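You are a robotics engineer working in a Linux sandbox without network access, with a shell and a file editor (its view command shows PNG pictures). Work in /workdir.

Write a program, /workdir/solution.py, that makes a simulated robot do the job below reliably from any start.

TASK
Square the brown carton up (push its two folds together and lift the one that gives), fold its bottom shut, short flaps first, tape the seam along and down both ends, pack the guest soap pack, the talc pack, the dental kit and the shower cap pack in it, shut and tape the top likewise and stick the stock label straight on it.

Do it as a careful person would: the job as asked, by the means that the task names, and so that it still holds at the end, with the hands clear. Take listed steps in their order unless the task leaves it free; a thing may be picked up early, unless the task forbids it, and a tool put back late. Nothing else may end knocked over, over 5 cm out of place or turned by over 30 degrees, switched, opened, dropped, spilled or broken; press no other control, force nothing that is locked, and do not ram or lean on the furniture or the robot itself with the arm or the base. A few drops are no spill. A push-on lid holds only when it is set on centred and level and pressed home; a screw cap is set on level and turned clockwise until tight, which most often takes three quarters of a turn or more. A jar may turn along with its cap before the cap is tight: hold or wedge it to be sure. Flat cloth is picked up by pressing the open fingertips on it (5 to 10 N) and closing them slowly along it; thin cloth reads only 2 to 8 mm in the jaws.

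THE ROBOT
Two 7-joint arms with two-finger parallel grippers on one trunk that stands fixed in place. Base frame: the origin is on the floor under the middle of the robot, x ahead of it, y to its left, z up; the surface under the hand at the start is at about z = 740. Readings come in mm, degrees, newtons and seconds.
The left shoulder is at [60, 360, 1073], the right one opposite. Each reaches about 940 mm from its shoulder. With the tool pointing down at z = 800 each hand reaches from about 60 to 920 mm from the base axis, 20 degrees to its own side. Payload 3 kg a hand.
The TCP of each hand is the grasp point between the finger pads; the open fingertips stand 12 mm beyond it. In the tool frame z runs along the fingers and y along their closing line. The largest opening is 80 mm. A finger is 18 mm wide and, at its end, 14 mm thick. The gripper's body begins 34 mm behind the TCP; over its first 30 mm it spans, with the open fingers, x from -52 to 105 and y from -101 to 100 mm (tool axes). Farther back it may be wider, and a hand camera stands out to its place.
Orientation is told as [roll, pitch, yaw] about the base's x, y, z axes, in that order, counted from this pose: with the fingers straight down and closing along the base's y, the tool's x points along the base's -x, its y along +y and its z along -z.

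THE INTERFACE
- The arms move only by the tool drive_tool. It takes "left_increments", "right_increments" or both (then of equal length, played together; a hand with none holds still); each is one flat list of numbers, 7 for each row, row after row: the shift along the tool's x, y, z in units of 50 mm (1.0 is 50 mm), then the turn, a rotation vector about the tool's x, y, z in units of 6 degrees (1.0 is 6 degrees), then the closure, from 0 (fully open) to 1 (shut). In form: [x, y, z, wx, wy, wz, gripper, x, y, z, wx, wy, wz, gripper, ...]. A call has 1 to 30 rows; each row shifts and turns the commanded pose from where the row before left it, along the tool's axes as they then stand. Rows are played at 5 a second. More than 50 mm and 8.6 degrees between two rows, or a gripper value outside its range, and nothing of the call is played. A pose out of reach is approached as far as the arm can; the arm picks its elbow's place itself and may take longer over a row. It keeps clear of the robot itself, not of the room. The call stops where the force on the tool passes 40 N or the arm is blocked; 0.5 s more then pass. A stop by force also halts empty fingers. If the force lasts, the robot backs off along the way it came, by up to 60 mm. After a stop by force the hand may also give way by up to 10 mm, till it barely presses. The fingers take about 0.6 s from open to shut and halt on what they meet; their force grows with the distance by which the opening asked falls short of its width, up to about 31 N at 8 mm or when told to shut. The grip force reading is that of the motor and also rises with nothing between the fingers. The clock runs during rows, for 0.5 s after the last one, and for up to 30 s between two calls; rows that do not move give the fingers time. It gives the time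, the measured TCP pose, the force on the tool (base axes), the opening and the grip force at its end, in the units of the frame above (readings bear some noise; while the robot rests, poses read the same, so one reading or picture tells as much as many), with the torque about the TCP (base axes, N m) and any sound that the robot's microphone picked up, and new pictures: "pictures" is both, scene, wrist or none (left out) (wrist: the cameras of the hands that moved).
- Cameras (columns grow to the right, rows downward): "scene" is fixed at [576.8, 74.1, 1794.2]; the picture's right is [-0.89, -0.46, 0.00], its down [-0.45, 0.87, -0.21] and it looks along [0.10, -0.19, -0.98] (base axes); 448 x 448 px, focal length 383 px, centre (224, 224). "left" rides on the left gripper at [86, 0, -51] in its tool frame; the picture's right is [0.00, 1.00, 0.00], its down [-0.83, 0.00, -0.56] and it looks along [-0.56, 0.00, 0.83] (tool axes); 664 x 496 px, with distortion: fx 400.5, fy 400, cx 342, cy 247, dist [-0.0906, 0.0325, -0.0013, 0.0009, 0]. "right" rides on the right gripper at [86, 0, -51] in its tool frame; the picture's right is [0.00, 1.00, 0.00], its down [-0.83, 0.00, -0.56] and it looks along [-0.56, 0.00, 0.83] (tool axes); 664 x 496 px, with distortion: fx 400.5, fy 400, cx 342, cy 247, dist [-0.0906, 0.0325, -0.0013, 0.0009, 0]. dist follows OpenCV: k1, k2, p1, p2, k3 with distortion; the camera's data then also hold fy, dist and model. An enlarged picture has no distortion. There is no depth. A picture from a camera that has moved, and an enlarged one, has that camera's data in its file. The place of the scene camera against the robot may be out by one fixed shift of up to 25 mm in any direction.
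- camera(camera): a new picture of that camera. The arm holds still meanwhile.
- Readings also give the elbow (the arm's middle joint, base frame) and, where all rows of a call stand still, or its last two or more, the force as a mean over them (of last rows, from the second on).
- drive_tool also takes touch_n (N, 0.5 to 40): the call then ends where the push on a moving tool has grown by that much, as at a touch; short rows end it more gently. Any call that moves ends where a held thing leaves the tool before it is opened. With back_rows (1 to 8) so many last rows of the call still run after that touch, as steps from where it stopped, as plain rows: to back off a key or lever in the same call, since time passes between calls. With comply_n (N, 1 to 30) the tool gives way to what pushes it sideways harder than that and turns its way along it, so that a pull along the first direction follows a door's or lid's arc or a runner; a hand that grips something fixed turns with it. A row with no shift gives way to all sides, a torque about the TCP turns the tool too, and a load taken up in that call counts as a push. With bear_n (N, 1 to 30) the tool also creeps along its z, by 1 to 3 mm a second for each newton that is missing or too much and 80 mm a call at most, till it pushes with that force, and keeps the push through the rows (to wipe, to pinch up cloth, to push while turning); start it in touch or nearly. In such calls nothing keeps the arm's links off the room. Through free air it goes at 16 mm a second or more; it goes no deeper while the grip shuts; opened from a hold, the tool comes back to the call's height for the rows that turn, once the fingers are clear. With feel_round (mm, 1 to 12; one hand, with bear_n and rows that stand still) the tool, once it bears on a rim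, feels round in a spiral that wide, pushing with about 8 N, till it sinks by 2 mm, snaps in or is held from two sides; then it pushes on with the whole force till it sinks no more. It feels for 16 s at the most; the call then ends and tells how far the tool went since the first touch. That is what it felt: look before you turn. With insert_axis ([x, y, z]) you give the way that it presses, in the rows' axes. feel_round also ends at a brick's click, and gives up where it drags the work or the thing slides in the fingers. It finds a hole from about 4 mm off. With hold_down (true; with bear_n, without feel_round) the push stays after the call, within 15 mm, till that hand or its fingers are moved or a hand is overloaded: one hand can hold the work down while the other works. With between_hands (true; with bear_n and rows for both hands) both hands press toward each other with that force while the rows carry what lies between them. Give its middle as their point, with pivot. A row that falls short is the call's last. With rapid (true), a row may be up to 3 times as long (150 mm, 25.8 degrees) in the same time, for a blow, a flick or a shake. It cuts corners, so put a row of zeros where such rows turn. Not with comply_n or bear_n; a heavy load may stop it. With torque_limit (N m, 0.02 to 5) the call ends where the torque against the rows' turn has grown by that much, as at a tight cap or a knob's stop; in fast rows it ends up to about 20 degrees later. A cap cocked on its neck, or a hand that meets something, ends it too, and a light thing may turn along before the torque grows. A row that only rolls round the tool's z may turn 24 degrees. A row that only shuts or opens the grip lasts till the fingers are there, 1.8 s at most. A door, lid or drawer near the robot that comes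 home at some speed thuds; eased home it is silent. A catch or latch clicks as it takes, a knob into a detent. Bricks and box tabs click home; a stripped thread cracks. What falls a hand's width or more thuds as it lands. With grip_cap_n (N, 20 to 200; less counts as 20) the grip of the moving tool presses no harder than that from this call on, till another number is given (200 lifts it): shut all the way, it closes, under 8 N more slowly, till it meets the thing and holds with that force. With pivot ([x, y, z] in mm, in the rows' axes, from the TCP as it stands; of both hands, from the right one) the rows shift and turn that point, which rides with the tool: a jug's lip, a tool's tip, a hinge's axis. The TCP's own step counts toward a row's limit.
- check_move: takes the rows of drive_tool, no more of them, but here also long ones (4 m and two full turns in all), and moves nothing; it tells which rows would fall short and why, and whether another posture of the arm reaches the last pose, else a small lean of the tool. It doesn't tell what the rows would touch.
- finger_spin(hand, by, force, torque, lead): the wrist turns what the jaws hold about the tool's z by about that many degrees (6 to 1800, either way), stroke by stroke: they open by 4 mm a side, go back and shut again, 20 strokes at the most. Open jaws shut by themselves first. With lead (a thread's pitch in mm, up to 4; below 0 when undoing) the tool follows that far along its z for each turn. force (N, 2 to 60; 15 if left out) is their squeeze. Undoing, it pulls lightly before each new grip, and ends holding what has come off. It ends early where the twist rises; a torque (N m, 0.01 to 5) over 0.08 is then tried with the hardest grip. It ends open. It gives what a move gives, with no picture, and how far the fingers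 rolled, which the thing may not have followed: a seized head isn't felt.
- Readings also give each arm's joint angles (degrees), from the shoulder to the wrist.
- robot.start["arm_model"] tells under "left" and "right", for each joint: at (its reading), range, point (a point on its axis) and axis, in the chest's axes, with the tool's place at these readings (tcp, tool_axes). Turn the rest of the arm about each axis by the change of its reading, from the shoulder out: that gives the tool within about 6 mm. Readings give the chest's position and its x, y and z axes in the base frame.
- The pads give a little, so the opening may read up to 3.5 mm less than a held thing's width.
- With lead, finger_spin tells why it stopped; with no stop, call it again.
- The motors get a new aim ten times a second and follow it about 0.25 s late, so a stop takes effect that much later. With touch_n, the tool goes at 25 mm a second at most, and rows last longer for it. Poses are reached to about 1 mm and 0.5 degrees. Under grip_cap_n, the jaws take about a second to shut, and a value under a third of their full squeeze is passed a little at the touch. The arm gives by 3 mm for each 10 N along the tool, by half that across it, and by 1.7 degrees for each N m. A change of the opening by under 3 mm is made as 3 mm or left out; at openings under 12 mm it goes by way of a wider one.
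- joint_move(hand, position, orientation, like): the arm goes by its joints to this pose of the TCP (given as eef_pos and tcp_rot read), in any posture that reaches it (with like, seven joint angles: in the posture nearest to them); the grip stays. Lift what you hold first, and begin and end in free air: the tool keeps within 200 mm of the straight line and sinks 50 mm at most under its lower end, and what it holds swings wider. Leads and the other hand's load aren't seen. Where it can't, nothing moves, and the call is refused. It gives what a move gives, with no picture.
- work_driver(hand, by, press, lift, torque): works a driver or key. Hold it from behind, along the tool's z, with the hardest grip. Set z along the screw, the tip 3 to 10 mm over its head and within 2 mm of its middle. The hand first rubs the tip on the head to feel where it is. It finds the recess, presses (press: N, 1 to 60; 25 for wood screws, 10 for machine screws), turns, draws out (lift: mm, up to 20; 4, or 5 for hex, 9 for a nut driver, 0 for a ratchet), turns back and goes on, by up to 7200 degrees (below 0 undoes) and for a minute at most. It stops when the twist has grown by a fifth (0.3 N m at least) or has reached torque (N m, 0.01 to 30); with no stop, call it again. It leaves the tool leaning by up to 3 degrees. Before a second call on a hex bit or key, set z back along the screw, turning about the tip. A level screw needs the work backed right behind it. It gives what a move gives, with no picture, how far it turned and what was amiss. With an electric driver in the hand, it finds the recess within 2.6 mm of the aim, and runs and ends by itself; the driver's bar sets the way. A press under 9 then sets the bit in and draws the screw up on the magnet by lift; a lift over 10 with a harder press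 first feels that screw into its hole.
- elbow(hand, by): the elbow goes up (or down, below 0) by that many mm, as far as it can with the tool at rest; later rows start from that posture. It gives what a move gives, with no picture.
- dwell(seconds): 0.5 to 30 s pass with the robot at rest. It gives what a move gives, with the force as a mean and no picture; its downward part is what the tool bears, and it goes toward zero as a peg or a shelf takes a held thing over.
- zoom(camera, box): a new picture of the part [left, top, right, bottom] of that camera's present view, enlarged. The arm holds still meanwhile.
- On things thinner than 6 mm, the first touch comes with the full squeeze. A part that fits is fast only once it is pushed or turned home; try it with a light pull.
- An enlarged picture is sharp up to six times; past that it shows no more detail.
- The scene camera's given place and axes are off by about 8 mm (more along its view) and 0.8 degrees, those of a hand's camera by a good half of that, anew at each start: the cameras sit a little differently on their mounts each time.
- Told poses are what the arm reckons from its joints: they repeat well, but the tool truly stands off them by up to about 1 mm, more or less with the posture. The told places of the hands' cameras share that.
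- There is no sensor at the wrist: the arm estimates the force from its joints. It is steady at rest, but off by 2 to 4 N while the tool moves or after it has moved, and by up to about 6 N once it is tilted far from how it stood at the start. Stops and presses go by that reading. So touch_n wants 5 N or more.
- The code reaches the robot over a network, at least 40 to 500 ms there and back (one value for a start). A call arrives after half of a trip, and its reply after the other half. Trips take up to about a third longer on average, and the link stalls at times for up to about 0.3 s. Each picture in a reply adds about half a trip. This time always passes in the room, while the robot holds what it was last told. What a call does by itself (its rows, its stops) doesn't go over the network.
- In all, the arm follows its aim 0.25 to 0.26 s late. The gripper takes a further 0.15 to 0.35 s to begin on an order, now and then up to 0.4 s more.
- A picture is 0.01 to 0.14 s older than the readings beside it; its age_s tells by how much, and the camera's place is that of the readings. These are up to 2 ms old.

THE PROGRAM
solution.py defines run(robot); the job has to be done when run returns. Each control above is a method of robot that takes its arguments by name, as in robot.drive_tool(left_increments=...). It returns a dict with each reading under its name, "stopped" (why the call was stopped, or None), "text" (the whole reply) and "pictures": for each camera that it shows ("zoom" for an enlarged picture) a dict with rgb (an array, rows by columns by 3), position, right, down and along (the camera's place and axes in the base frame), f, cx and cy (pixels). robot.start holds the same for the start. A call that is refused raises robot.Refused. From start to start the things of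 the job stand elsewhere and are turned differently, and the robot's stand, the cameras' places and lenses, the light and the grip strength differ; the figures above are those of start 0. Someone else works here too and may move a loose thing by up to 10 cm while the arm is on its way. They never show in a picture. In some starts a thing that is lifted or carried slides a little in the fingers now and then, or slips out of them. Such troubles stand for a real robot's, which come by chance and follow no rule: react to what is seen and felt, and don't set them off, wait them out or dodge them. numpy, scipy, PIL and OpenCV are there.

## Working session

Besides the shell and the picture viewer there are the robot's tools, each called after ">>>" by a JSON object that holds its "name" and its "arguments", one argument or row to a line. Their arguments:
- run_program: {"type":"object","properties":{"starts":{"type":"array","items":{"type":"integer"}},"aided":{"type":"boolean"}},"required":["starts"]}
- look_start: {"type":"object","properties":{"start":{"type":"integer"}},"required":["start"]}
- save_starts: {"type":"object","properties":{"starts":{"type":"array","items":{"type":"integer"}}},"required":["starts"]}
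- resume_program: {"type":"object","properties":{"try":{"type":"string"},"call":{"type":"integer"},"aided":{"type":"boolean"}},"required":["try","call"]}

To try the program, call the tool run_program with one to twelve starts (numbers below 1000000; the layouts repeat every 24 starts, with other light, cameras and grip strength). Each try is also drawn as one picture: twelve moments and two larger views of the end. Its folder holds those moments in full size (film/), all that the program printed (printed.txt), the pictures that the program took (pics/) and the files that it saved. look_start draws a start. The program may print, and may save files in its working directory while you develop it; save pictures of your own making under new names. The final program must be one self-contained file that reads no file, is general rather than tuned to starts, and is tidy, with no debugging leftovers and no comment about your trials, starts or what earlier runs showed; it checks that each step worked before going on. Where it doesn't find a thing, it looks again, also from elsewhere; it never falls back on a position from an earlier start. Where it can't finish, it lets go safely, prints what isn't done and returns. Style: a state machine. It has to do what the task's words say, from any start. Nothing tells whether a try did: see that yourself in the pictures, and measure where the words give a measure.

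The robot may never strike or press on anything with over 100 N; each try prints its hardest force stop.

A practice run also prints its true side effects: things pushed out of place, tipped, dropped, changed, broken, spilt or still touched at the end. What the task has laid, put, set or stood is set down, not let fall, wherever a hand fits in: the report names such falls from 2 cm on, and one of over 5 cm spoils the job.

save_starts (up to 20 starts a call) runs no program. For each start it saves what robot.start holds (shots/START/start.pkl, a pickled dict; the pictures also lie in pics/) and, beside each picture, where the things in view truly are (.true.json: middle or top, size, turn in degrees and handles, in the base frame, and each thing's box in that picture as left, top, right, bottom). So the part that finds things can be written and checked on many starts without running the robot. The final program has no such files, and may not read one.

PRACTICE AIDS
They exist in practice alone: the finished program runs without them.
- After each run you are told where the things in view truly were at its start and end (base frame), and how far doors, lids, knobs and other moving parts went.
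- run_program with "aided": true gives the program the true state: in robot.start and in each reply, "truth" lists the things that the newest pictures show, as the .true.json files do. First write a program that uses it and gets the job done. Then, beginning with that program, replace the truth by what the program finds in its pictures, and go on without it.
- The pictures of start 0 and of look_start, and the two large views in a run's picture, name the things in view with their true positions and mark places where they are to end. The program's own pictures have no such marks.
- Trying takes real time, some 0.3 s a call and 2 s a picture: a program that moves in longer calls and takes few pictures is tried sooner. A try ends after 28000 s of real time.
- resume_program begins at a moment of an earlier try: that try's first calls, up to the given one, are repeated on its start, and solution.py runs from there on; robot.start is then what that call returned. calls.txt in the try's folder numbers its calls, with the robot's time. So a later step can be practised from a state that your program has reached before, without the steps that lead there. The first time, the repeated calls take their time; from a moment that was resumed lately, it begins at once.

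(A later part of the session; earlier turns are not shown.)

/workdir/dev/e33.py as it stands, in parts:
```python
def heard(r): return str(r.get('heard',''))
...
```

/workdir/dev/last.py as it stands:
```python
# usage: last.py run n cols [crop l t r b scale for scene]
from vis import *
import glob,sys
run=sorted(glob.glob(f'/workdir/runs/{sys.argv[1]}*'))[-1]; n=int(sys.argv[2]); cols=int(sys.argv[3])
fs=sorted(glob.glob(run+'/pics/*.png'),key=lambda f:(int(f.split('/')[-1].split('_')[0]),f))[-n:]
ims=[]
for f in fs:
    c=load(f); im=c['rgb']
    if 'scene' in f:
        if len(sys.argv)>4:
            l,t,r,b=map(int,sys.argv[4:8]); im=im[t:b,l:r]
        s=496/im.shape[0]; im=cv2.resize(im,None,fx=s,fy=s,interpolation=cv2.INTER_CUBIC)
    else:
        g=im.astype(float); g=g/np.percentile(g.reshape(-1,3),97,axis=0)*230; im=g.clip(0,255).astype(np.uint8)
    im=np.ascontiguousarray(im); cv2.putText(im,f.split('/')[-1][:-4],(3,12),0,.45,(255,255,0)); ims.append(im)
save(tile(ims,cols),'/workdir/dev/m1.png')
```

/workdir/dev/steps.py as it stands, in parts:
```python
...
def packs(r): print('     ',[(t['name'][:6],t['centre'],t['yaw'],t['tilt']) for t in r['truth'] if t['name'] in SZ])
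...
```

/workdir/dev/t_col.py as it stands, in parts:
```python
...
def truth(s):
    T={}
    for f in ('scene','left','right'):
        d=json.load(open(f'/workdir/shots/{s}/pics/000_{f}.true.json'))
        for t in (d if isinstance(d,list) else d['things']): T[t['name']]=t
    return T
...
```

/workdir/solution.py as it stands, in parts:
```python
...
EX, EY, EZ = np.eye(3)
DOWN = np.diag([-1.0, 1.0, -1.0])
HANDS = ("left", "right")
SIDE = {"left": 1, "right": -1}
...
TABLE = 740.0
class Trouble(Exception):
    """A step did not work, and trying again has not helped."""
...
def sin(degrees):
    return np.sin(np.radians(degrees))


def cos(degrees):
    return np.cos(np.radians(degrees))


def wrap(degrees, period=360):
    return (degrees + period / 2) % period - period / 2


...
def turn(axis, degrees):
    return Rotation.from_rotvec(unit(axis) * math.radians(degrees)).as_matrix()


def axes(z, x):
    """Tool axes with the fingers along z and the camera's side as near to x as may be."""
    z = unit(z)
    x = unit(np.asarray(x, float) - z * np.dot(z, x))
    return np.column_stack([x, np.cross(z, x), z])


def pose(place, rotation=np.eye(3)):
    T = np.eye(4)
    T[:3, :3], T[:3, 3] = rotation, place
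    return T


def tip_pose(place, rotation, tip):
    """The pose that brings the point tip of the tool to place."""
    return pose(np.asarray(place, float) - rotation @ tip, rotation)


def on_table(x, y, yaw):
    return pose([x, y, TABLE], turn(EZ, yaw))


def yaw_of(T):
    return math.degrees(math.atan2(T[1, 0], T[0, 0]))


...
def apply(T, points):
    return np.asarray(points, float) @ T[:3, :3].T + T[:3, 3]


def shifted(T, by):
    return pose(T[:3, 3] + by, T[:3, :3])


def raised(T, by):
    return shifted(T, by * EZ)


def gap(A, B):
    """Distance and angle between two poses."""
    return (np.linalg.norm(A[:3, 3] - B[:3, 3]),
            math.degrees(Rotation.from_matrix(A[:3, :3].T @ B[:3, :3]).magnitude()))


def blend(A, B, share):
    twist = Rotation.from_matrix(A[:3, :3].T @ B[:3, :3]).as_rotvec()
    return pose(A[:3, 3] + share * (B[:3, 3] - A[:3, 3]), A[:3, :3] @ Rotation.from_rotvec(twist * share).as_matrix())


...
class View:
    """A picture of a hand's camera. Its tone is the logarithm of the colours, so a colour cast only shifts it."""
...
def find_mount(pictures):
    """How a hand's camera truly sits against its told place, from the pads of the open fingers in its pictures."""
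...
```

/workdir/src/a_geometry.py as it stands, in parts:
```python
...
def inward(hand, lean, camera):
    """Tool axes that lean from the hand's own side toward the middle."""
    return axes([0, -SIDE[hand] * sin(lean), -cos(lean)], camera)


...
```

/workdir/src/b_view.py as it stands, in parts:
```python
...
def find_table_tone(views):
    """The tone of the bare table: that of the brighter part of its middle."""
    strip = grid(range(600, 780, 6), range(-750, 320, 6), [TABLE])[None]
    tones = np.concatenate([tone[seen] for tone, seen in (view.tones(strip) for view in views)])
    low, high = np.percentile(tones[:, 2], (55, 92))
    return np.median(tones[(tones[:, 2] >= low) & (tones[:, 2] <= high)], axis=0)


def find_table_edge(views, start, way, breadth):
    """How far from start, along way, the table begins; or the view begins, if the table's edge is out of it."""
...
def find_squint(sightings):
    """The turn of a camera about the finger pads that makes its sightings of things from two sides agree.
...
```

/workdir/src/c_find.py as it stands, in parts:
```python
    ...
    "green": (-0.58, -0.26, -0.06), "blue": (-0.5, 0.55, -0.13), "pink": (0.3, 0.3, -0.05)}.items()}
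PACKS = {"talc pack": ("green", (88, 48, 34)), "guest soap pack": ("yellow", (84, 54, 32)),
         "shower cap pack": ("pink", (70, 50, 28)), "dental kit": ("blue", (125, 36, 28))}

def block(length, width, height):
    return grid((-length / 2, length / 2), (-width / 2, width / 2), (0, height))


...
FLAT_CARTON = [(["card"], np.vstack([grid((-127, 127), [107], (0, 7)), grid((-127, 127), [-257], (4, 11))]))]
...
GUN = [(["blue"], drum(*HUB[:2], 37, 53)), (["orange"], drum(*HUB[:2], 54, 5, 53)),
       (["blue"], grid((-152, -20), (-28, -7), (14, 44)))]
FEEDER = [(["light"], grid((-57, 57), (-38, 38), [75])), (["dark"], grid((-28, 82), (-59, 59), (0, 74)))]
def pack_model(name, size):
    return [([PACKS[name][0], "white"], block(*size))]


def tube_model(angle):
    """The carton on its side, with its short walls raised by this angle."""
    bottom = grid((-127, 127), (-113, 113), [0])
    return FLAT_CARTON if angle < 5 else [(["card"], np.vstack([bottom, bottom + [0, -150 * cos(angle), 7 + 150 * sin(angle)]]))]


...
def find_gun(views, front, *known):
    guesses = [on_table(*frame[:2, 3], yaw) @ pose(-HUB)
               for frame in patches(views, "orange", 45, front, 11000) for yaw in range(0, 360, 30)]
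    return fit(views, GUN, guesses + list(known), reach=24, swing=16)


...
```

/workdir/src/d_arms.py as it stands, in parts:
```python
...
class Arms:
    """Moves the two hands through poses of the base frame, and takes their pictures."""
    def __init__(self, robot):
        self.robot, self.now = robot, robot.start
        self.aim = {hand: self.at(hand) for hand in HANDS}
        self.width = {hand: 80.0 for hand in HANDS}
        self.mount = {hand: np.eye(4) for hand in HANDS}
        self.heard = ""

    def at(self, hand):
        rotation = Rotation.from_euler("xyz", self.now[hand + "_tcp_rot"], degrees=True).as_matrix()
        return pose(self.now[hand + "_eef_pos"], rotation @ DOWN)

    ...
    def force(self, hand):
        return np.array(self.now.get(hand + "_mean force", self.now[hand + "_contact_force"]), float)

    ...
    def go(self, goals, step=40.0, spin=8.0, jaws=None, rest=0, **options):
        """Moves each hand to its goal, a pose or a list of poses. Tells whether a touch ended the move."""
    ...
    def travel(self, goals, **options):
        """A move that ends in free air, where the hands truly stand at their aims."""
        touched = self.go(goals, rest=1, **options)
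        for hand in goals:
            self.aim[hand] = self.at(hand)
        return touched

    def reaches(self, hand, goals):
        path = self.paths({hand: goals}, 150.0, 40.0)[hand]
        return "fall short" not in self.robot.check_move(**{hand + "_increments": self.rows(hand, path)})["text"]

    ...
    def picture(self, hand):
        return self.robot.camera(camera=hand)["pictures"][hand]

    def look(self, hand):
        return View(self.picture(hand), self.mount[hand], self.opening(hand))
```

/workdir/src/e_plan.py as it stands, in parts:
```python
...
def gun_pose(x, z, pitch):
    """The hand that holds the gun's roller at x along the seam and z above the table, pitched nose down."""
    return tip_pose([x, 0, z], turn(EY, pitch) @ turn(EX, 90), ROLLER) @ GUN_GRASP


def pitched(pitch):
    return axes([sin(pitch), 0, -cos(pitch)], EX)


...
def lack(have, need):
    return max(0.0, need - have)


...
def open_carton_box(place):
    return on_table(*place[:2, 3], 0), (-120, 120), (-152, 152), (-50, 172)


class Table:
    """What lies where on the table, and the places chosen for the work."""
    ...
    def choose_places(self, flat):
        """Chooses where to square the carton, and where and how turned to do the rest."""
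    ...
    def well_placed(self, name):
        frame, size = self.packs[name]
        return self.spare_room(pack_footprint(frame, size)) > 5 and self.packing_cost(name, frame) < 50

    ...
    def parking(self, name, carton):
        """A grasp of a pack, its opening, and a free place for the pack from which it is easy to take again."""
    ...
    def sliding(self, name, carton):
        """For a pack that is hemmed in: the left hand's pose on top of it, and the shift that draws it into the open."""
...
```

```bash
cd /workdir; python3 - <<'EOF'
s=open('src/d_arms.py').read()
s=s.replace('''        self.mount = {hand: np.eye(4) for hand in HANDS}
''','''        self.mount = {hand: np.eye(4) for hand in HANDS}
        self.table_tone = {hand: 0.0 for hand in HANDS}
''')
s=s.replace('''    def look(self, hand):
        return View(self.picture(hand), self.mount[hand], self.opening(hand))''','''    def view(self, hand, picture):
        return View(picture, self.mount[hand], self.table_tone[hand], self.opening(hand))

    def look(self, *hands):
        return [self.view(hand, self.picture(hand)) for hand in hands]''')
s=s.replace('''    def reaches(self''','''    def press(self, hand, way, toward, force, stiffness, start, end):
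        """Follows way(depth) from free air at start till the hand pushes with this force, and tells the depth."""
        self.go({hand: way(start)}, step=5, rest=2)
        idle, depth = self.force(hand), start
        while (push := (idle - self.force(hand)) @ toward) < force - 1:
            if depth >= end:
                raise Trouble("there is nothing to press on")
            depth = min(end, depth + np.clip((force - push) / stiffness, 1, 5))
            self.go({hand: way(depth)}, step=3, rest=2)
        return depth

    def reaches(self''')
open('src/d_arms.py','w').write(s)
EOF
cat > src/f_job.py <<'EOF'


# ---------------------------------------------------------------- the job

SURVEY = [{"left": pose([480, 120, 1130], turn(EY, 8) @ DOWN), "right": pose([480, -480, 1130], turn(EY, 8) @ DOWN)},
          {"left": pose([560, 260, 1100], turn(EZ, -90) @ DOWN), "right": pose([560, -620, 1100], turn(EZ, 90) @ DOWN)}]
SEARCH = [{"left": pose([480, 300, 1130], turn(EY, 8) @ DOWN), "right": pose([480, -150, 1130], turn(EY, 8) @ DOWN)},
          {"left": pose([600, -100, 1100], DOWN), "right": pose([560, -600, 1100], DOWN)},
          {"left": pose([400, 150, 1050], DOWN), "right": pose([400, -400, 1050], DOWN)}]
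SURE = {"pack": 0.55, "gun": 0.65, "feeder": 0.55, "carton": 0.35}
# For each pack: its place across the open carton, the hand's roll there, and the height on which it comes to lie.
PACKING = {"talc pack": (45, 25, 20), "guest soap pack": (-5, 0, 11), "shower cap pack": (0, 0, 41), "dental kit": (0, 0, 65)}
LABEL_HAND = axes([cos(42), 0, -sin(42)], EY)
LABEL_HEIGHT = 75


def flap_point(hand, half, hinge, angle, radius, offset):
    """A point beside the flap on this hand's side: angle is inward from upright, offset is off the outer face."""
    return np.array([0, SIDE[hand] * (half - radius * sin(angle) + offset * cos(angle)),
                     hinge + radius * cos(angle) + offset * sin(angle)])


class Job:
    """The state machine. Each state does one step, checks it, and returns the name of the next state."""

    def __init__(self, robot):
        self.robot, self.arms = robot, Arms(robot)
        self.table = self.carton = None
        self.shape = "flat"
        self.bottom_up = self.across = True
        self.packed = []
        self.moves = 0

    @property
    def rim(self):
        return 181 if self.bottom_up else 105

    def both(self, function, *arguments):
        """Goals for both hands in the carton's frame: function(hand, *values) for each set of values."""
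        return {hand: [self.carton @ function(hand, *values) for values in arguments] for hand in HANDS}

    def carton_box(self):
        if self.shape == "flat":
            return self.carton, (-127, 127), (-260, 110), (-50, 11)
        return open_carton_box(self.carton)

    # ------------------------------------------------------------ looking

    def search(self, finder, sure, views, *details):
        """Finds a thing in these views, or else in views from other places."""
        for poses in SEARCH + [None]:
            *found, score = finder(views, self.table.front, *details)
            if score > sure:
                return found
            if poses is None:
                raise Trouble("a thing is not to be found")
            self.rise(*HANDS)
            self.arms.travel(poses)
            views = self.arms.look(*HANDS)

    def rise(self, *hands):
        self.arms.travel({hand: raised(self.arms.aim[hand], lack(self.arms.aim[hand][2, 3], TABLE + 290)) for hand in hands})

    def watch_carton(self):
        """Brings the hands to where their cameras see the carton from its two sides, and takes their pictures."""
        middle = -75 if self.shape == "flat" else 0
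        self.arms.travel(self.both(lambda hand: pose([0, middle + SIDE[hand] * 206, 316],
                                                     inward(hand, 11, SIDE[hand] * EY)), ()), jaws=80)
        return self.arms.look(*HANDS)

    def find_carton(self):
        model = {"flat": FLAT_CARTON, "tube": tube_model(90)}.get(self.shape)
        model = model or [(["card"], block(*((157, 227) if self.across else (227, 157)), self.rim))]
        for _ in range(3):
            views = self.watch_carton()
            frame, score = fit(views, model, [self.carton], 18, 8, self.shape == "open")
            if score < SURE["carton"]:
                frame, score = fit(views, model, [self.carton], 120, 40, self.shape == "open")
            if score < SURE["carton"]:
                raise Trouble("the carton does not stand as it should")
            moved, self.carton = gap(frame, self.carton)[0], frame
            if moved < 30:
                break
        return views

    def survey(self):
        arms = self.arms
        pictures = {hand: [] for hand in HANDS}
        for poses in SURVEY:
            arms.travel(poses)
            for hand in HANDS:
                pictures[hand].append(arms.picture(hand))

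        def views_of(*hands):
            return [arms.view(hand, picture) for hand in hands for picture in pictures[hand]]

        for hand in HANDS:
            arms.mount[hand], arms.table_tone[hand] = find_mount(pictures[hand]), 0.0
            arms.table_tone[hand] = find_table_tone(views_of(hand))
        views = views_of(*HANDS)
        table = self.table = Table(280 + find_table_edge(views, np.array([280, -650, TABLE]), EX, 950), 0)
        table.left_end = 600 - find_table_edge(views, np.array([table.front + 20, 600, TABLE]), -EY, 300)
        self.carton, = self.search(find_flat_carton, SURE["carton"], views)
        table.gun, = self.search(find_gun, SURE["gun"], views)
        table.feeder, = self.search(find_feeder, SURE["feeder"], views)
        table.packs = {name: tuple(self.search(find_pack, SURE["pack"], views, name)) for name in PACKS}
        models = [(FLAT_CARTON, self.carton), (GUN, table.gun)]
        models += [(pack_model(name, size), frame) for name, (frame, size) in table.packs.items()]
        for hand in HANDS:
            arms.mount[hand] = arms.mount[hand] @ find_squint(sightings(views_of(hand), models))
        table.choose_places(self.carton)
        return "clear_space"

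    # ------------------------------------------------------------ packs

    def approach_pack(self, name, plan):
        """Brings the left hand over a pack and looks at it from there, till it lies where plan() took it to be."""
        arms, table = self.arms, self.table
        for _ in range(4):
            frame, size = table.packs[name]
            steps = plan()
            if steps is None:
                return None
            hover = raised(frame @ steps[0], 110)
            self.cross_over(hover, jaws=80)
            views = arms.look("left")
            seen, score = fit(views, pack_model(name, size), [frame], 15, 15)
            if score < SURE["pack"]:
                seen, size = self.search(find_pack, SURE["pack"], views, name)
            table.packs[name] = seen, size
            if gap(seen, frame)[0] < 10 and gap(seen, frame)[1] < 10:
                return steps
        raise Trouble(f"the {name} does not lie still")

    def cross_over(self, goal, **options):
        """Takes the left hand to a goal by way of a height at which it clears all that stands on the table."""
        height = TABLE + (135 if self.shape == "flat" else 235)
        start = self.arms.aim["left"]
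        vias = [raised(T, lack(T[2, 3], height)) for T in (start, goal)] if gap(start, goal)[0] > 30 else []
        self.arms.travel({"left": vias + [goal]}, **options)

    def take_pack(self, name, grasp, opening):
        arms = self.arms
        frame, size = self.table.packs[name]
        arms.go({"left": raised(frame @ grasp, 30)}, step=25, jaws=opening, rest=1)
        if arms.go({"left": frame @ grasp}, step=8, touch_n=12):
            raise Trouble(f"the fingers met something beside the {name}")
        arms.jaws(0, "left")
        if abs(arms.opening("left") + 1.5 - size[1]) > 6:
            raise Trouble(f"the {name} is not in the fingers")

    def set_pack_down(self, name, goal):
        arms = self.arms
        arms.go({"left": raised(goal, 22)}, step=20)
        arms.go({"left": raised(goal, -4)}, step=4, touch_n=7)
        arms.jaws(self.table.packs[name][1][1] + 9, "left")
        arms.travel({"left": raised(goal, 60)}, step=20)

    def park(self, name):
        """Carries a pack to a free place, if it can be grasped. Tells whether it could."""
        table = self.table
        steps = self.approach_pack(name, lambda: table.parking(name, self.carton_box()))
        if steps:
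            grasp, opening, place = steps
            self.take_pack(name, grasp, opening)
            self.cross_over(raised(place @ grasp, 40))
            self.set_pack_down(name, place @ grasp)
            table.packs[name] = place, table.packs[name][1]
        return bool(steps)

    def slide(self, name):
        """Draws a pack into the open with the fingertips on its top, if there is a way. Tells whether there is."""
        arms, table = self.arms, self.table
        steps = self.approach_pack(name, lambda: table.sliding(name, self.carton_box()))
        if steps:
            frame, size = table.packs[name]
            press, shift = frame @ steps[0], steps[1]
            arms.go({"left": raised(press, 15)}, step=25, jaws=4)
            depth = arms.press("left", lambda depth: raised(press, -depth), -EZ, 7, 3, -4, 8)
            arms.go({"left": shifted(raised(press, -depth), shift)}, step=8, rest=1)
            arms.travel({"left": shifted(raised(press, 60), shift)}, step=20)
            table.packs[name] = shifted(frame, shift), size
        return bool(steps)

    def move_a_pack(self, names):
        """Moves one of these packs toward a better place. Tells whether any could be moved."""
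        self.moves += 1
        return self.moves < 14 and (any(map(self.park, names)) or any(map(self.slide, names)))

    def clear_space(self):
        table = self.table
        names = sorted((name for name in PACKS if not table.well_placed(name)), key=lambda name: table.packs[name][0][0, 3])
        return "clear_space" if names and self.move_a_pack(names) else "drag"

    def pack(self):
        arms, table = self.arms, self.table
        name = next(name for name in PACKS if name not in self.packed)
        self.find_carton()
        arms.travel({"right": shifted(arms.aim["right"], -130 * EY)})

        def plan():
            grasps = table.grasps(name, table.packs[name][0], self.carton_box(), [PACKING_PITCH])
            return grasps[0][1:] if grasps else None

        steps = self.approach_pack(name, plan)
        if steps is None:
            if not self.move_a_pack([name]):
                raise Trouble(f"the {name} cannot be grasped")
            return "pack"
        self.take_pack(name, *steps)
        across, roll, floor = PACKING[name]
        goal = self.carton @ pose([8, across, floor + table.packs[name][1][2] - 2], turn(EX, roll) @ pitched(PACKING_PITCH))
        self.cross_over(shifted(goal, (0, -across / 2, TABLE + 215 - goal[2, 3])))
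        arms.go({"left": raised(goal, 50)}, step=25)
        self.set_pack_down(name, goal)
        arms.travel({"left": shifted(goal, (0, -across / 2, TABLE + 235 - goal[2, 3]))})
        self.packed.append(name)
        del table.packs[name]
        return "pack" if table.packs else "fold_short"

    # ------------------------------------------------------------ the carton

    def drag(self):
        """Slides the flat carton to where both hands have room at its folds."""
        arms, goal = self.arms, self.table.squaring_place
        self.find_carton()
        if gap(self.carton, goal)[0] < 12 and gap(self.carton, goal)[1] < 4:
            return "square"
        self.moves += 1
        if self.moves > 20:
            raise Trouble("the flat carton does not slide")

        def hand(frame, height):
            return frame @ pose([0, -60, height], DOWN)

        arms.travel({"left": shifted(arms.aim["left"], 120 * EY), "right": hand(self.carton, 120)})
        arms.go({"right": hand(self.carton, 40)})
        depth = arms.press("right", lambda depth: hand(self.carton, -depth), -EZ, 14, 3.3, -28, -12)
        arms.go({"right": hand(goal, -depth)}, step=10, spin=2, rest=2)
        arms.travel({"right": hand(goal, 120)})
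        self.carton = goal
        return "drag"

    def square(self):
        """Pushes the folds together, lifts the right one, and bends the walls past upright so that they stay."""
        arms = self.arms

        def hand_at(hand, angle, slack=0, height=0):
            bite = np.interp(angle, (8, 25), (9, 2)) - slack
            if hand == "left":
                lean = np.interp(angle, (15, 45), (0, 27))
                return tip_pose([0, 110 - bite, 1.5 + 18 * sin(lean) + height], inward(hand, lean, EY), [-9, 0, 12.5])
            depth = np.interp(angle, (2, 30, 70, 85), (6, 15, 24, 33))
            reach = 112.5 + 150 * cos(angle) - (depth - 3) * min(sin(20) / cos(20), cos(angle) / sin(angle))
            return tip_pose([0, bite - reach, 7 + 150 * sin(angle) - depth + height], inward(hand, 20, -EX), [0, -40, 11])

        def lift(angles, **options):
            arms.go({"right": [self.carton @ hand_at("right", angle, **options) for angle in angles]}, step=12, rest=2)

        arms.travel(self.both(hand_at, (2, 20, 120)))
        arms.jaws(44, "left")
        arms.go(self.both(hand_at, (2, 20, 20)), step=25)
        arms.go(self.both(hand_at, (2, 20)), step=6, rest=2)
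        arms.go(self.both(hand_at, (2,)), step=4, rest=3)
        for angles in (np.arange(3, 9), np.arange(10, 26, 2.5), np.arange(28, 47, 3), np.arange(50, 71, 4), np.arange(73, 86, 3)):
            arms.go(self.both(hand_at, *((angle,) for angle in angles)), step=12, rest=2)
        arms.travel({"left": [self.carton @ hand_at("left", 85, 20), self.carton @ hand_at("left", 85, 130, 250)]}, step=30)
        lift(range(89, 110, 4))
        lift(range(110, 135, 4))
        lift(range(130, 85, -5), height=7)
        arms.travel({"right": [self.carton @ hand_at("right", 88, 25, 20), self.carton @ hand_at("right", 88, 40, 120)]})
        self.shape, self.table.flat_way = "tube", []
        return "stand_up"

    def stand_up(self):
        """Takes the squared carton between both hands and stands it up with its bottom on top."""
        arms = self.arms
        self.find_carton()

        def hand_at(hand, angle, height, overlap):
            return pose(height * EZ, turn(EY, angle)) @ pose([-10, SIDE[hand] * (125.5 - overlap), 33.5],
                                                             turn(EY, -18) @ inward(hand, 90, EZ))

        arms.travel(self.both(hand_at, (0, 200, -45)), jaws=48)
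        arms.go(self.both(hand_at, (0, 78.5, -15)), step=25, rest=2)
        arms.go(self.both(hand_at, (0, 78.5, 4)), step=4, rest=2)
        arms.go(self.both(hand_at, (0, 165, 4), (90, 170, 4), (90, 135, 4)), step=15, spin=6)
        arms.go(self.both(hand_at, (90, 126.5, 4)), step=4, rest=2)
        arms.go(self.both(hand_at, (90, 126.5, -25)), step=8)
        arms.travel(self.both(hand_at, (90, 300, -70)))
        self.shape = "open"
        return "fold_short"

    def fold_short(self):
        """Bends both short flaps in, so far past level that they do not spring up again."""
        arms = self.arms
        self.find_carton()
        first, last = (0, 163) if self.bottom_up else (-40, 138)

        def hand_at(hand, angle, offset=12, away=0):
            radius = np.interp(angle, (-40, 0, 60, 90, 135), (68, 58, 48, 42, 36))
            rotation = inward(hand, np.interp(angle, (135, 165), (25, 12)), -EX)
            place = flap_point(hand, 110, self.rim - 7, angle, radius, offset) + away * np.array([0, 0.3 * SIDE[hand], 1])
            return tip_pose(place, rotation, [0, -47 * SIDE[hand], 8])

        arms.travel(self.both(hand_at, (first, 30, 80)), jaws=80)
        arms.go(self.both(hand_at, (first, 30)), step=25)
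        arms.go(self.both(hand_at, *((angle,) for angle in np.linspace(first, last, 19))), step=10, rest=3)
        if not self.bottom_up:
            self.robot.dwell(seconds=30)
        arms.go(self.both(hand_at, *((angle,) for angle in np.linspace(last, 40, 9))), step=15)
        arms.travel(self.both(hand_at, (40, 12, 100)))
        return "turn_carton"

    def turn_carton(self):
        """Pinches the near flap and gives the carton a quarter turn on the table, onto the work place."""
        arms = self.arms
        self.find_carton()
        splay = 30 if self.across and not self.bottom_up else 0
        half, hinge = (77, self.rim - 3) if self.across else (112, self.rim - 7)
        flap = np.array([-sin(splay), 0, cos(splay)])
        pinch = pose(np.array([-half, 0, hinge]) + 62 * flap, axes(-flap, EY))
        goal = self.table.work_place if self.across else on_table(*self.table.work_place[:2, 3], 0)
        turned = goal @ pose([0, 0, 0], turn(EZ, -90))
        over = pose([0, 0, -60])
        arms.travel({"left": raised(self.carton @ pinch @ over, 20), "right": shifted(arms.aim["right"], -130 * EY)}, jaws=56)
        arms.go({"left": [self.carton @ pinch @ over, self.carton @ pinch]}, step=20)
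        arms.jaws(0, "left")
        if not 0.8 < arms.opening("left") < 8:
            raise Trouble("the flap is not in the fingers")
        arms.go({"left": [blend(self.carton, turned, share) @ pinch for share in np.linspace(0, 1, 13)[1:]]}, step=15, rest=2)
        arms.jaws(56, "left")
        arms.travel({"left": turned @ pinch @ over})
        self.carton, self.across = goal, not self.across
        return "splay" if self.across else "fold_long"

    def fold_long(self):
        """Folds both long flaps down, then holds them shut with the left hand."""
        arms = self.arms
        self.find_carton()
        first = 0 if self.bottom_up else -40

        def hand_at(hand, angle, offset=14, away=0):
            place = flap_point(hand, 75, self.rim - 3, angle, np.interp(angle, (-40, 0, 80), (68, 62, 45)), offset)
            return tip_pose(place + away * np.array([0, SIDE[hand], 1]), inward(hand, 40, SIDE[hand] * EY), [0, 0, 4])

        def hold(height):
            return self.carton @ tip_pose([-85, 0, self.rim + height], axes([sin(20), 0, -cos(20)], -EX), [0, 0, 9])

        arms.travel(self.both(hand_at, (first, 45, 60)), jaws=64)
        arms.go(self.both(hand_at, (first, 45)), step=25)
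        arms.go(self.both(hand_at, *((angle,) for angle in np.linspace(first, 88, 13))), step=12, rest=3)
        arms.go(self.both(hand_at, *((angle,) for angle in (70, 50, 30, 10))), step=15)
        arms.travel(self.both(hand_at, (10, 60, 70)))
        arms.travel({"left": hold(100), "right": shifted(arms.aim["right"], -130 * EY)})
        for height, jaws in ((41, 60), (21, 48), (13, 40)):
            arms.go({"left": hold(height)}, step=10, jaws=jaws, rest=1)
        if arms.press("left", lambda depth: hold(-depth), -EZ, 8, 3, -11, 4) < -7:
            raise Trouble("the long flaps do not shut")
        return "take_gun"

    def flip(self):
        """Takes the carton between both hands and turns it over onto its taped bottom."""
        arms = self.arms
        self.find_carton()

        def hand_at(hand, roll, height, overlap):
            tilt = np.interp(roll, (0, 180), (10, -25))
            return tip_pose([0, SIDE[hand] * (78.5 + 9 * abs(sin(tilt)) - overlap), height],
                            turn(EY, roll) @ inward(hand, 90 - tilt, -EZ), [0, 0, 12])

        arms.travel(self.both(hand_at, (90, 270, -70), (0, 220, -60)), jaws=60)
        arms.go(self.both(hand_at, (0, 119, -15)), step=25, rest=2)
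        arms.go(self.both(hand_at, (0, 119, 4)), step=4, rest=2)
        arms.go(self.both(hand_at, *((roll, 190, 4) for roll in range(0, 181, 30)), (180, 70, 4)), step=15, spin=5)
        arms.go(self.both(hand_at, (180, 61.5, 4)), step=4, rest=2)
        arms.go(self.both(hand_at, (180, 62, -25)), step=8)
        arms.travel(self.both(hand_at, (180, 250, -70)))
        self.shape, self.bottom_up = "open", False
        return "splay"

    def splay(self):
        """Bends the top flaps on the left and right outward, to make way for the hand that packs."""
        arms = self.arms
        self.find_carton()
        half, hinge = (112, self.rim - 6) if self.across else (77, self.rim - 2.5)

        def hand_at(hand, angle, radius, offset):
            return tip_pose(flap_point(hand, half, hinge, -angle, radius, -offset), inward(hand, 18, SIDE[hand] * EY), [0, 0, 5])

        arms.travel(self.both(hand_at, (0, 150, 0)), jaws=56)
        arms.go(self.both(hand_at, (0, 100, 22), (0, 62, 22)), step=20)
        arms.go(self.both(hand_at, *((angle, 60, 11) for angle in np.linspace(8, 75, 10))), step=12, rest=2)
        arms.travel(self.both(hand_at, *((angle, 62, 16) for angle in (60, 45, 30, 15)), (15, 150, 16)), step=20)
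        return "pack" if self.across else "turn_carton"

    # ------------------------------------------------------------ tape and label

    def take_gun(self):
        arms, table = self.arms, self.table
        for _ in range(4):
            arms.travel({"right": [raised(table.gun @ GUN_GRASP, 260), raised(table.gun @ GUN_GRASP, 150)]}, jaws=80)
            views = arms.look("right")
            seen, score = fit(views, GUN, [table.gun], 15, 8)
            if score < SURE["gun"]:
                seen, score = find_gun(views, table.front)
            if score < SURE["gun"]:
                raise Trouble("the tape gun is not to be found")
            moved, table.gun = gap(seen, table.gun)[0], seen
            if moved < 15:
                break
        arms.go({"right": raised(table.gun @ GUN_GRASP, 40)}, step=25, jaws=56, rest=1)
        if arms.go({"right": table.gun @ GUN_GRASP}, step=8, touch_n=12):
            raise Trouble("the fingers met something beside the gun's handle")
        arms.jaws(0, "right")
        if not 17 < arms.opening("right") < 27:
            raise Trouble("the gun's handle is not in the fingers")
        arms.travel({"right": raised(table.gun @ GUN_GRASP, 250)}, step=25)
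        return "tape"

    def roller(self, x, height, pitch):
        return self.carton @ gun_pose(x, self.rim + height, pitch)

    def tape(self):
        """Rolls the tape up the far end, along the seam and down the near end, and cuts it there."""
        arms, roller = self.arms, self.roller

        def roll(*stations, step):
            arms.go({"right": [roller(*station) for station in stations]}, step=step, spin=3, rest=2)

        def side_hold(height):
            return self.carton @ tip_pose([21, 55, self.rim + height], inward("left", 45, EY), [0, 0, 4])

        arms.travel({"right": [shifted(roller(130, 90, 90), -160 * EY), roller(142, 40, 90), roller(140, -LEG, 90)]}, step=30)
        roll((130, -LEG, 90), step=3)
        roll((115, -LEG, 90), step=3)
        roll((115, -20, 90), step=4)
        if "rip" not in arms.heard:
            print("no rip")
        roll((134, -18, 90), (134, 8, 90), (122, 20, 85), (104, 20, 80), step=6)
        top = -arms.press("right", lambda depth: roller(104, -depth, 80), -EZ, 11, 2.2, -18, 0)
        roll((31, top, 80), step=8)
        start = arms.aim["left"]
        arms.go({"left": [shifted(start, (-10, 0, 40)), shifted(start, (-10, 150, 80)),
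                          shifted(side_hold(39), (0, 40, 20)), side_hold(24)]}, jaws=80)
        arms.press("left", lambda depth: side_hold(-depth), -EZ, 11, 4, -19, 2)
        roll((-19, top, 75), (-60, top, 65), (-102, top + 1, 55), step=8)
        roll((-106, 19, 48), (-124, 17, 38), (-135, 2, 33), (-135, -21, 33), step=6)
        wall = arms.press("right", lambda x: roller(x, -21, 33), self.carton[:3, 0], 6, 1.5, -133, -112)
        roll((wall, -LEG, 33), step=4)
        for pitch in range(40, 61, 4):
            roll((wall, -LEG, pitch), step=4)
            if "snap" in arms.heard:
                break
        else:
            raise Trouble("the tape does not cut")
        roll((-148, -LEG, pitch), step=8)
        arms.travel({"left": [raised(arms.aim["left"], 40), shifted(arms.aim["left"], (0, 170, 110))]})
        arms.travel({"right": [roller(-150, 60, 60), shifted(roller(-100, 90, 70), -160 * EY)]})
        self.shape = "open" if self.bottom_up else "shut"
        return "put_gun_back"

    def put_gun_back(self):
        arms, rest = self.arms, self.table.gun @ GUN_GRASP
        arms.travel({"right": [raised(rest, 250), raised(rest, 25)]})
        arms.go({"right": raised(rest, -4)}, step=4, touch_n=8)
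        arms.jaws(56, "right")
        arms.travel({"right": raised(rest, 260)})
        return "flip" if self.bottom_up else "label"

    def label(self):
        """Peels the label off the feeder by its free end and lays it on the carton's top, beside the seam."""
        arms, table = self.arms, self.table
        self.find_carton()
        arms.travel({"right": shifted(arms.aim["right"], -130 * EY)})

        def at_feeder(*stations):
            return {"left": [table.feeder @ pose([x, 0, LABEL_HEIGHT + z], LABEL_HAND) for x, z in stations]}

        def at_carton(*stations):
            return {"left": [self.carton @ pose([x, 37, self.rim + 1.5 + z], LABEL_HAND) for x, z in stations]}

        for _ in range(4):
            arms.travel(at_feeder((-120, 150), (-120, 70)), jaws=80)
            views = arms.look("left")
            seen, score = fit(views, FEEDER, [table.feeder], 15, 8)
            if score < SURE["feeder"]:
                seen, = self.search(find_feeder, SURE["feeder"], views)
            moved, table.feeder = gap(seen, table.feeder)[0], seen
            if moved < 15:
                break
        arms.go(at_feeder((-80, 4)), step=20, jaws=36)
        arms.go(at_feeder((-52, 4)), step=8, rest=1)
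        arms.go(at_feeder((-44, 14)), step=3, jaws=16, rest=1)
        arms.go(at_feeder((-40, 19)), step=3, rest=1)
        arms.jaws(0, "left")
        arms.go(at_feeder((-36, 30), (-28, 45), (-15, 65), (0, 85), (0, 110), (-20, 150)), step=6)
        arms.travel(at_carton((-5, 130)), step=25)
        arms.go(at_carton((-5, 82), (-12, 70), (-22, 55), (-31, 38), (-38, 25)), step=5, rest=2)
        arms.go(at_carton((-35, 26.5)), jaws=9, rest=3)
        arms.go(at_carton((-50, 26.5)), step=3, rest=2)
        arms.go(at_carton((-85, 30)), step=5)
        arms.travel(at_carton((-85, 100)))
        return "smooth_label"

    def smooth_label(self):
        """Presses the label down with the fingertips, from end to end."""
        arms = self.arms

        def tips(x, height):
            return self.carton @ pose([x, 37, self.rim + 12.5 + height], DOWN)

        arms.travel({"left": tips(40, 60)}, jaws=26)
        depth = arms.press("left", lambda depth: tips(40, -depth), -EZ, 8, 3, -8, 8)
        arms.go({"left": [tips(x, height) for x in (20, 0, -20, -42) for height in (8, -depth, -depth, 8)]}, step=10)
        arms.travel({"left": tips(-42, 100)})
        self.find_carton()
        return "done"

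    def run(self, state="survey"):
        while state != "done":
            state = getattr(self, state)()


def run(robot):
    Job(robot).run()
EOF
cat >> src/c_find.py <<'EOF'


def sightings(views, models):
    """Of the things that both of two views show well: where each view has them."""
    pairs = []
    for model, frame in models:
        middle = np.vstack([corners for _, corners in model]).mean(axis=0)
        fits = [fit([view], model, [frame], 9, 3) for view in views]
        if all(score > 0.5 for _, score in fits):
            pairs.append([(view, apply(seen, middle)) for view, (seen, _) in zip(views, fits)])
    return pairs
EOF
cat > dev/harness.py <<'EOF'

# ======== dev harness
import pickle, base64, time, traceback
np.set_printoptions(precision=1, suppress=True, linewidth=220)
class Counting:
    def __init__(self, robot, n):
        self._r=robot; self.n=n; self.start=robot.start; self.Refused=robot.Refused; self.truth={}; self.note(robot.start)
    def note(self,r):
        for t in r.get('truth',[]) or []: self.truth[t['name']]=t
        if r.get('truth'): self.last=r['truth']
    def __getattr__(self,k):
        f=getattr(self._r,k)
        def g(**kw):
            self.n+=1; r=f(**kw); self.note(r); return r
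        return g
V=set(); CUR=['']
_go=Arms.go
def _vgo(self,goals,*a,**o):
    try: return _go(self,goals,*a,**o)
    finally:
        extra=[l for l in self.now['text'].split('\n') if not l.startswith(('time_s','left_','right_','chest','left joints','right joints','stops so far','hardest press','heard'))]
        if CUR[0] in V or 'all' in V or (extra and 'touch_n' not in o):
            s=f'    #{self.robot.n}'
            for h in goals: s+=f" {h[0].upper()} p={self.at(h)[:3,3].round()} e={self.at(h)[:3,3]-self.aim[h][:3,3]} F={self.force(h)} o={self.opening(h)}"
            print(s,self.heard[:60],' / '.join(extra)[:260])
Arms.go=_vgo
_fit=fit
FITS=[]
def fit(views,model,guesses,*a,**o):
    r=_fit(views,model,guesses,*a,**o); FITS.append(r)
    if 'fit' in V and CUR[0]!='survey' and r[0] is not None: print(f'    fit {model[0][0][0]} {r[0][:2,3]} {yaw_of(r[0]):.1f} s={r[1]:.2f} moved {gap(r[0],guesses[0])[0]:.1f}')
    return r
def flaps(robot):
    T={t['name'].replace('brown carton ',''):t for t in getattr(robot,'last',[])}; s=''
    for n,t in sorted(T.items()):
        if 'now' in t: s+=f"{''.join(w[0] for w in n.split())}={t['now']:g} "
    c=T.get('brown carton',{}); return f"{s} C={c.get('centre')} {c.get('yaw')} tilt {c.get('tilt')}"
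_fc=Job.find_carton
def _vfc(self,*a,**o):
    try: return _fc(self,*a,**o)
    finally: print(f'    carton {self.carton[:2,3]} {yaw_of(self.carton):.1f} s={FITS[-1][1]:.2f} | {flaps(self.robot)}')
Job.find_carton=_vfc
def cmp(job):
    T=job.robot.truth; tb=job.table; s=f'    front {tb.front} left {tb.left_end} Q {tb.squaring_place[:2,3]} W {tb.work_place[:2,3]} {yaw_of(tb.work_place):.0f};'
    for n,f,dy,per in [('brown carton',job.carton,90,180),('blue tape gun',tb.gun,0,360),('stock label',tb.feeder,90,180)]+[(n,p[0],0,180) for n,p in tb.packs.items()]:
        if n in T: s+=f" {n[:6]} {f[:2,3]-T[n]['centre'][:2]} {wrap(yaw_of(f)-T[n]['yaw']-dy,per):.1f}"
    print(s)
def state_of(job):
    d={k:v for k,v in job.__dict__.items() if k not in ('robot','arms','table')}
    return dict(job=d,table=job.table.__dict__ if job.table else None,arms={k:v for k,v in job.arms.__dict__.items() if k not in ('robot','now')},n=job.robot.n)
class Stop(BaseException): pass
STATES=[k for k in 'survey clear_space drag square stand_up fold_short turn_carton fold_long take_gun tape put_gun_back flip splay pack label smooth_label take_label lay_label hold_flaps check_tape'.split() if hasattr(Job,k)]
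def wrap_state(name):
    f=getattr(Job,name)
    def g(self):
        if COUNT[0]<=0 or name==STOP: print('STOP at',name,self.robot.n); pickle.dump((name,state_of(self)),open(f'state_{self.robot.n}.pkl','wb')); raise Stop
        COUNT[0]-=1; CUR[0]=name
        pickle.dump((name,state_of(self)),open(f'state_{self.robot.n}.pkl','wb'))
        print(f"[{name}] call {self.robot.n} t={self.arms.now['time_s']:.0f}")
        r=f(self)
        if name=='survey': cmp(self)
        return r
    setattr(Job,name,g)
for k in STATES: wrap_state(k)
def run(robot):
    if SAVED:
        name,st=pickle.loads(base64.b64decode(SAVED)); job=Job(Counting(robot,st['n'])); job.__dict__.update(st['job']); job.arms.__dict__.update(st['arms'])
        if st['table']: job.table=Table(0,0); job.table.__dict__.update(st['table'])
    else: name='survey'; job=Job(Counting(robot,0))
    try: job.run(name)
    except Stop: pass
    except Exception: print(traceback.format_exc()[-900:])
    print('END',job.robot.n,job.arms.now['time_s'])
    if FINAL: job.robot.camera(camera='scene'); print(flaps(job.robot))
EOF
cat > dev/mk.py <<'EOF'
# usage: mk.py [from=RUN:CALL] [stop=state] [n=count] [v=a,b] [final=1] | mk.py final
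import sys,glob,base64
src=''.join(open(f).read() for f in sorted(glob.glob('/workdir/src/*.py')))
if sys.argv[1:]!=['final']:
    o=dict(a.split('=') for a in sys.argv[1:]); saved=''
    if 'from' in o:
        r,c=o['from'].split(':'); saved=base64.b64encode(open(glob.glob(f'/workdir/runs/{r}*/state_{c}.pkl')[0],'rb').read()).decode()
    src+=open('/workdir/dev/harness.py').read()+f"\nSAVED={saved!r}\nSTOP={o.get('stop')!r}\nCOUNT=[{o.get('n',999)}]\nV.update({o.get('v','').split(',')!r})\nFINAL={int(o.get('final',1))}\n"
    if 'extra' in o: src+=open('/workdir/dev/'+o['extra']).read()
compile(src,'s','exec'); open('/workdir/solution.py','w').write(src)
EOF
python3 dev/mk.py stop=stand_up v=fit,square,drag,clear_space
```

```text
(no output)
```

>>> {"name": "run_program", "arguments": {
  "starts": [6],
  "aided": true
}}

```text
start 6: the program ran to its end; ended at 28 s after 19 calls; force stops 0; side effects: none; picture: runs/050_start6/film.png
truly, at the start (base frame, mm): brown carton middle [594.0, -94.0, 742.0], turned -78.0 degrees; guest soap pack middle [638.0, 109.0, 756.0], turned 29.0 degrees; brown carton inside top [551.0, -104.0, 818.0], turned -78.0 degrees; talc pack middle [518.0, 127.0, 757.0], turned -121.0 degrees; dental kit middle [556.0, 240.0, 754.0], turned -16.0 degrees; shower cap pack middle [693.0, 293.0, 754.0], turned 89.0 degrees; stock label middle [818.0, 93.0, 815.0], turned -61.0 degrees; brown carton back bottom flap middle [538.0, -259.0, 751.0], turned to 0.0 degrees (shut 90.0, open 0.0); brown carton back wall middle [625.0, -241.0, 751.0], turned to 178.0 degrees (shut 90.0, open 0.0); brown carton front bottom flap middle [508.0, -113.0, 742.0], turned to 0.0 degrees (shut 90.0, open 0.0); brown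 carton left bottom flap middle [504.0, -78.0, 748.0], turned to 0.0 degrees (shut 90.0, open 0.0); brown carton left wall middle [587.0, -60.0, 748.0], turned to 2.0 degrees (shut 90.0, open 0.0); brown carton back top flap middle [712.0, -223.0, 751.0], turned to 0.0 degrees (shut 90.0, open 0.0); brown carton front top flap middle [681.0, -76.0, 742.0], turned to 0.0 degrees (shut 90.0, open 0.0); brown carton left top flap middle [670.0, -43.0, 748.0], turned to 0.0 degrees (shut 90.0, open 0.0); blue tape gun middle [701.0, -497.0, 769.0], turned 4.0 degrees
truly, at the end (base frame, mm): brown carton middle [594.0, -94.0, 742.0], turned -78.0 degrees; guest soap pack middle [638.0, 109.0, 756.0], turned 29.0 degrees; brown carton inside top [551.0, -104.0, 818.0], turned -78.0 degrees; talc pack middle [518.0, 127.0, 757.0], turned -121.0 degrees; dental kit middle [556.0, 240.0, 754.0], turned -16.0 degrees; shower cap pack middle [693.0, 293.0, 754.0], turned 89.0 degrees; stock label middle [818.0, 93.0, 815.0], turned -61.0 degrees; brown carton right bottom flap middle [549.0, -293.0, 744.0], turned to -0.0 degrees (shut 90.0, open 0.0); brown carton back bottom flap middle [538.0, -259.0, 751.0], turned to 0.0 degrees (shut 90.0, open 0.0); brown carton left bottom flap middle [504.0, -78.0, 748.0], turned to 0.0 degrees (shut 90.0, open 0.0); brown carton back wall middle [625.0, -241.0, 751.0], turned to 178.0 degrees (shut 90.0, open 0.0); brown carton left wall middle [587.0, -60.0, 748.0], turned to 2.0 degrees (shut 90.0, open 0.0); brown carton front bottom flap middle [508.0, -113.0, 742.0], turned to 0.0 degrees (shut 90.0, open 0.0); blue tape gun middle [701.0, -497.0, 769.0], turned 4.0 degrees; brown carton left top flap middle [670.0, -43.0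, 748.0], turned to 0.0 degrees (shut 90.0, open 0.0)
truly, parts that move: brown carton back bottom flap turns from 90 (shut) to 0 (open) degrees: 0 at the start, 0 to 0 on the way, 0 at the end; brown carton back wall turns from 90 (shut) to 0 (open) degrees: 178 at the start, 178 to 178 on the way, 178 at the end; brown carton front bottom flap turns from 90 (shut) to 0 (open) degrees: 0 at the start, 0 to 0 on the way, 0 at the end; brown carton left bottom flap turns from 90 (shut) to 0 (open) degrees: 0 at the start, 0 to 0 on the way, 0 at the end; brown carton left wall turns from 90 (shut) to 0 (open) degrees: 2 at the start, 2 to 2 on the way, 2 at the end; brown carton back top flap turns from 90 (shut) to 0 (open) degrees: 0 at the start, 0 to 0 on the way, 0 at the end; brown carton front top flap turns from 90 (shut) to 0 (open) degrees: 0 at the start, 0 to 0 on the way, 0 at the end; brown carton left top flap turns from 90 (shut) to 0 (open) degrees: 0 at the start, 0 to 0 on the way, 0 at the end
[survey] call 0 t=0
Traceback (most recent call last):
  File "solution.py", line 1327, in run
    try: job.run(name)
         ~~~~~~~^^^^^^
  File "solution.py", line 1253, in run
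    state = getattr(self, state)()
  File "solution.py", line 1317, in g
    r=f(self)
  File "solution.py", line 836, in survey
    table.feeder, = self.search(find_feeder, SURE["feeder"], views)
                    ~~~~~~~~~~~^^^^^^^^^^^^^^^^^^^^^^^^^^^^^^^^^^^^
  File "solution.py", line 787, in search
    raise Trouble("a thing is not to be found")
<run_path>.Trouble: a thing is not to be found

END 18 27.1
bbf=0 bw=178 fbf=0 lbf=0 ltf=0 lw=2 rbf=-0  C=[594.0, -94.0, 742.0] -78.0 tilt 0
```

```bash
cd /workdir/dev; ls ../runs/050_start6/pics | head -30; cat vis.py | head -40; python3 last.py 050 10 4
```

```text
000_left.json
000_left.png
000_right.json
000_right.png
000_scene.json
000_scene.png
002_left.json
002_left.png
003_right.json
003_right.png
006_left.json
006_left.png
007_right.json
007_right.png
011_left.json
011_left.png
012_right.json
012_right.png
016_left.json
016_left.png
017_right.json
017_right.png
021_left.json
021_left.png
022_right.json
022_right.png
023_scene.json
023_scene.png
import json, numpy as np, cv2, sys
from PIL import Image
def load(path):
    path=path.replace('.png','')
    d=json.load(open(path+'.json')); d['rgb']=np.array(Image.open(path+'.png').convert('RGB'))
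    return d
def project(c,P):
    P=np.asarray(P,float)-np.array(c['position'])
    x,y,z=P@np.array(c['right']),P@np.array(c['down']),P@np.array(c['along'])
    x,y=x/z,y/z
    if c.get('dist') is not None:
        k1,k2,p1,p2,k3=c['dist']; r=x*x+y*y; g=1+r*(k1+r*(k2+r*k3))
        x,y=x*g+2*p1*x*y+p2*(r+2*x*x), y*g+p1*(r+2*y*y)+2*p2*x*y
    return np.stack([c['f']*x+c['cx'],c.get('fy',c['f'])*y+c['cy']],-1)
def rect(c,o,u,v,ur,vr,s=3,grid=10):
    us=np.arange(ur[0]*s,ur[1]*s)/s; vs=np.arange(vr[1]*s,vr[0]*s,-1)/s
    U,V=np.meshgrid(us,vs)
    P=np.array(o)+U[...,None]*np.array(u)+V[...,None]*np.array(v)
    q=(project(c,P)-0.5).astype(np.float32)
    im=cv2.remap(c['rgb'],q[...,0],q[...,1],cv2.INTER_CUBIC)
    ov=im.copy()
    for a in range(int(np.ceil(ur[0]/grid))*grid,ur[1],grid):
        x=int((a-ur[0])*s); cv2.line(ov,(x,0),(x,im.shape[0]),(0,255,255) if a%(5*grid) else (255,0,0),1)
    for a in range(int(np.ceil(vr[0]/grid))*grid,vr[1],grid):
        y=int((vr[1]-a)*s); cv2.line(ov,(0,y),(im.shape[1],y),(0,255,255) if a%(5*grid) else (255,0,0),1)
    im=cv2.addWeighted(im,.75,ov,.25,0)
    for a in range(int(np.ceil(ur[0]/grid/2))*grid*2,ur[1],grid*2): cv2.putText(im,str(a),(int((a-ur[0])*s)-8,10),0,.35,(255,255,0))
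    for a in range(int(np.ceil(vr[0]/grid/2))*grid*2,vr[1],grid*2): cv2.putText(im,str(a),(0,int((vr[1]-a)*s)+4),0,.35,(255,255,0))
    return im
def tile(ims,cols):
    h=max(i.shape[0] for i in ims); w=max(i.shape[1] for i in ims)
    rows=(len(ims)+cols-1)//cols; M=np.zeros((rows*h,cols*w,3),np.uint8)
    for k,i in enumerate(ims): M[k//cols*h:k//cols*h+i.shape[0],k%cols*w:k%cols*w+i.shape[1]]=i
    return M
def save(im,p): Image.fromarray(im).save(p)
```

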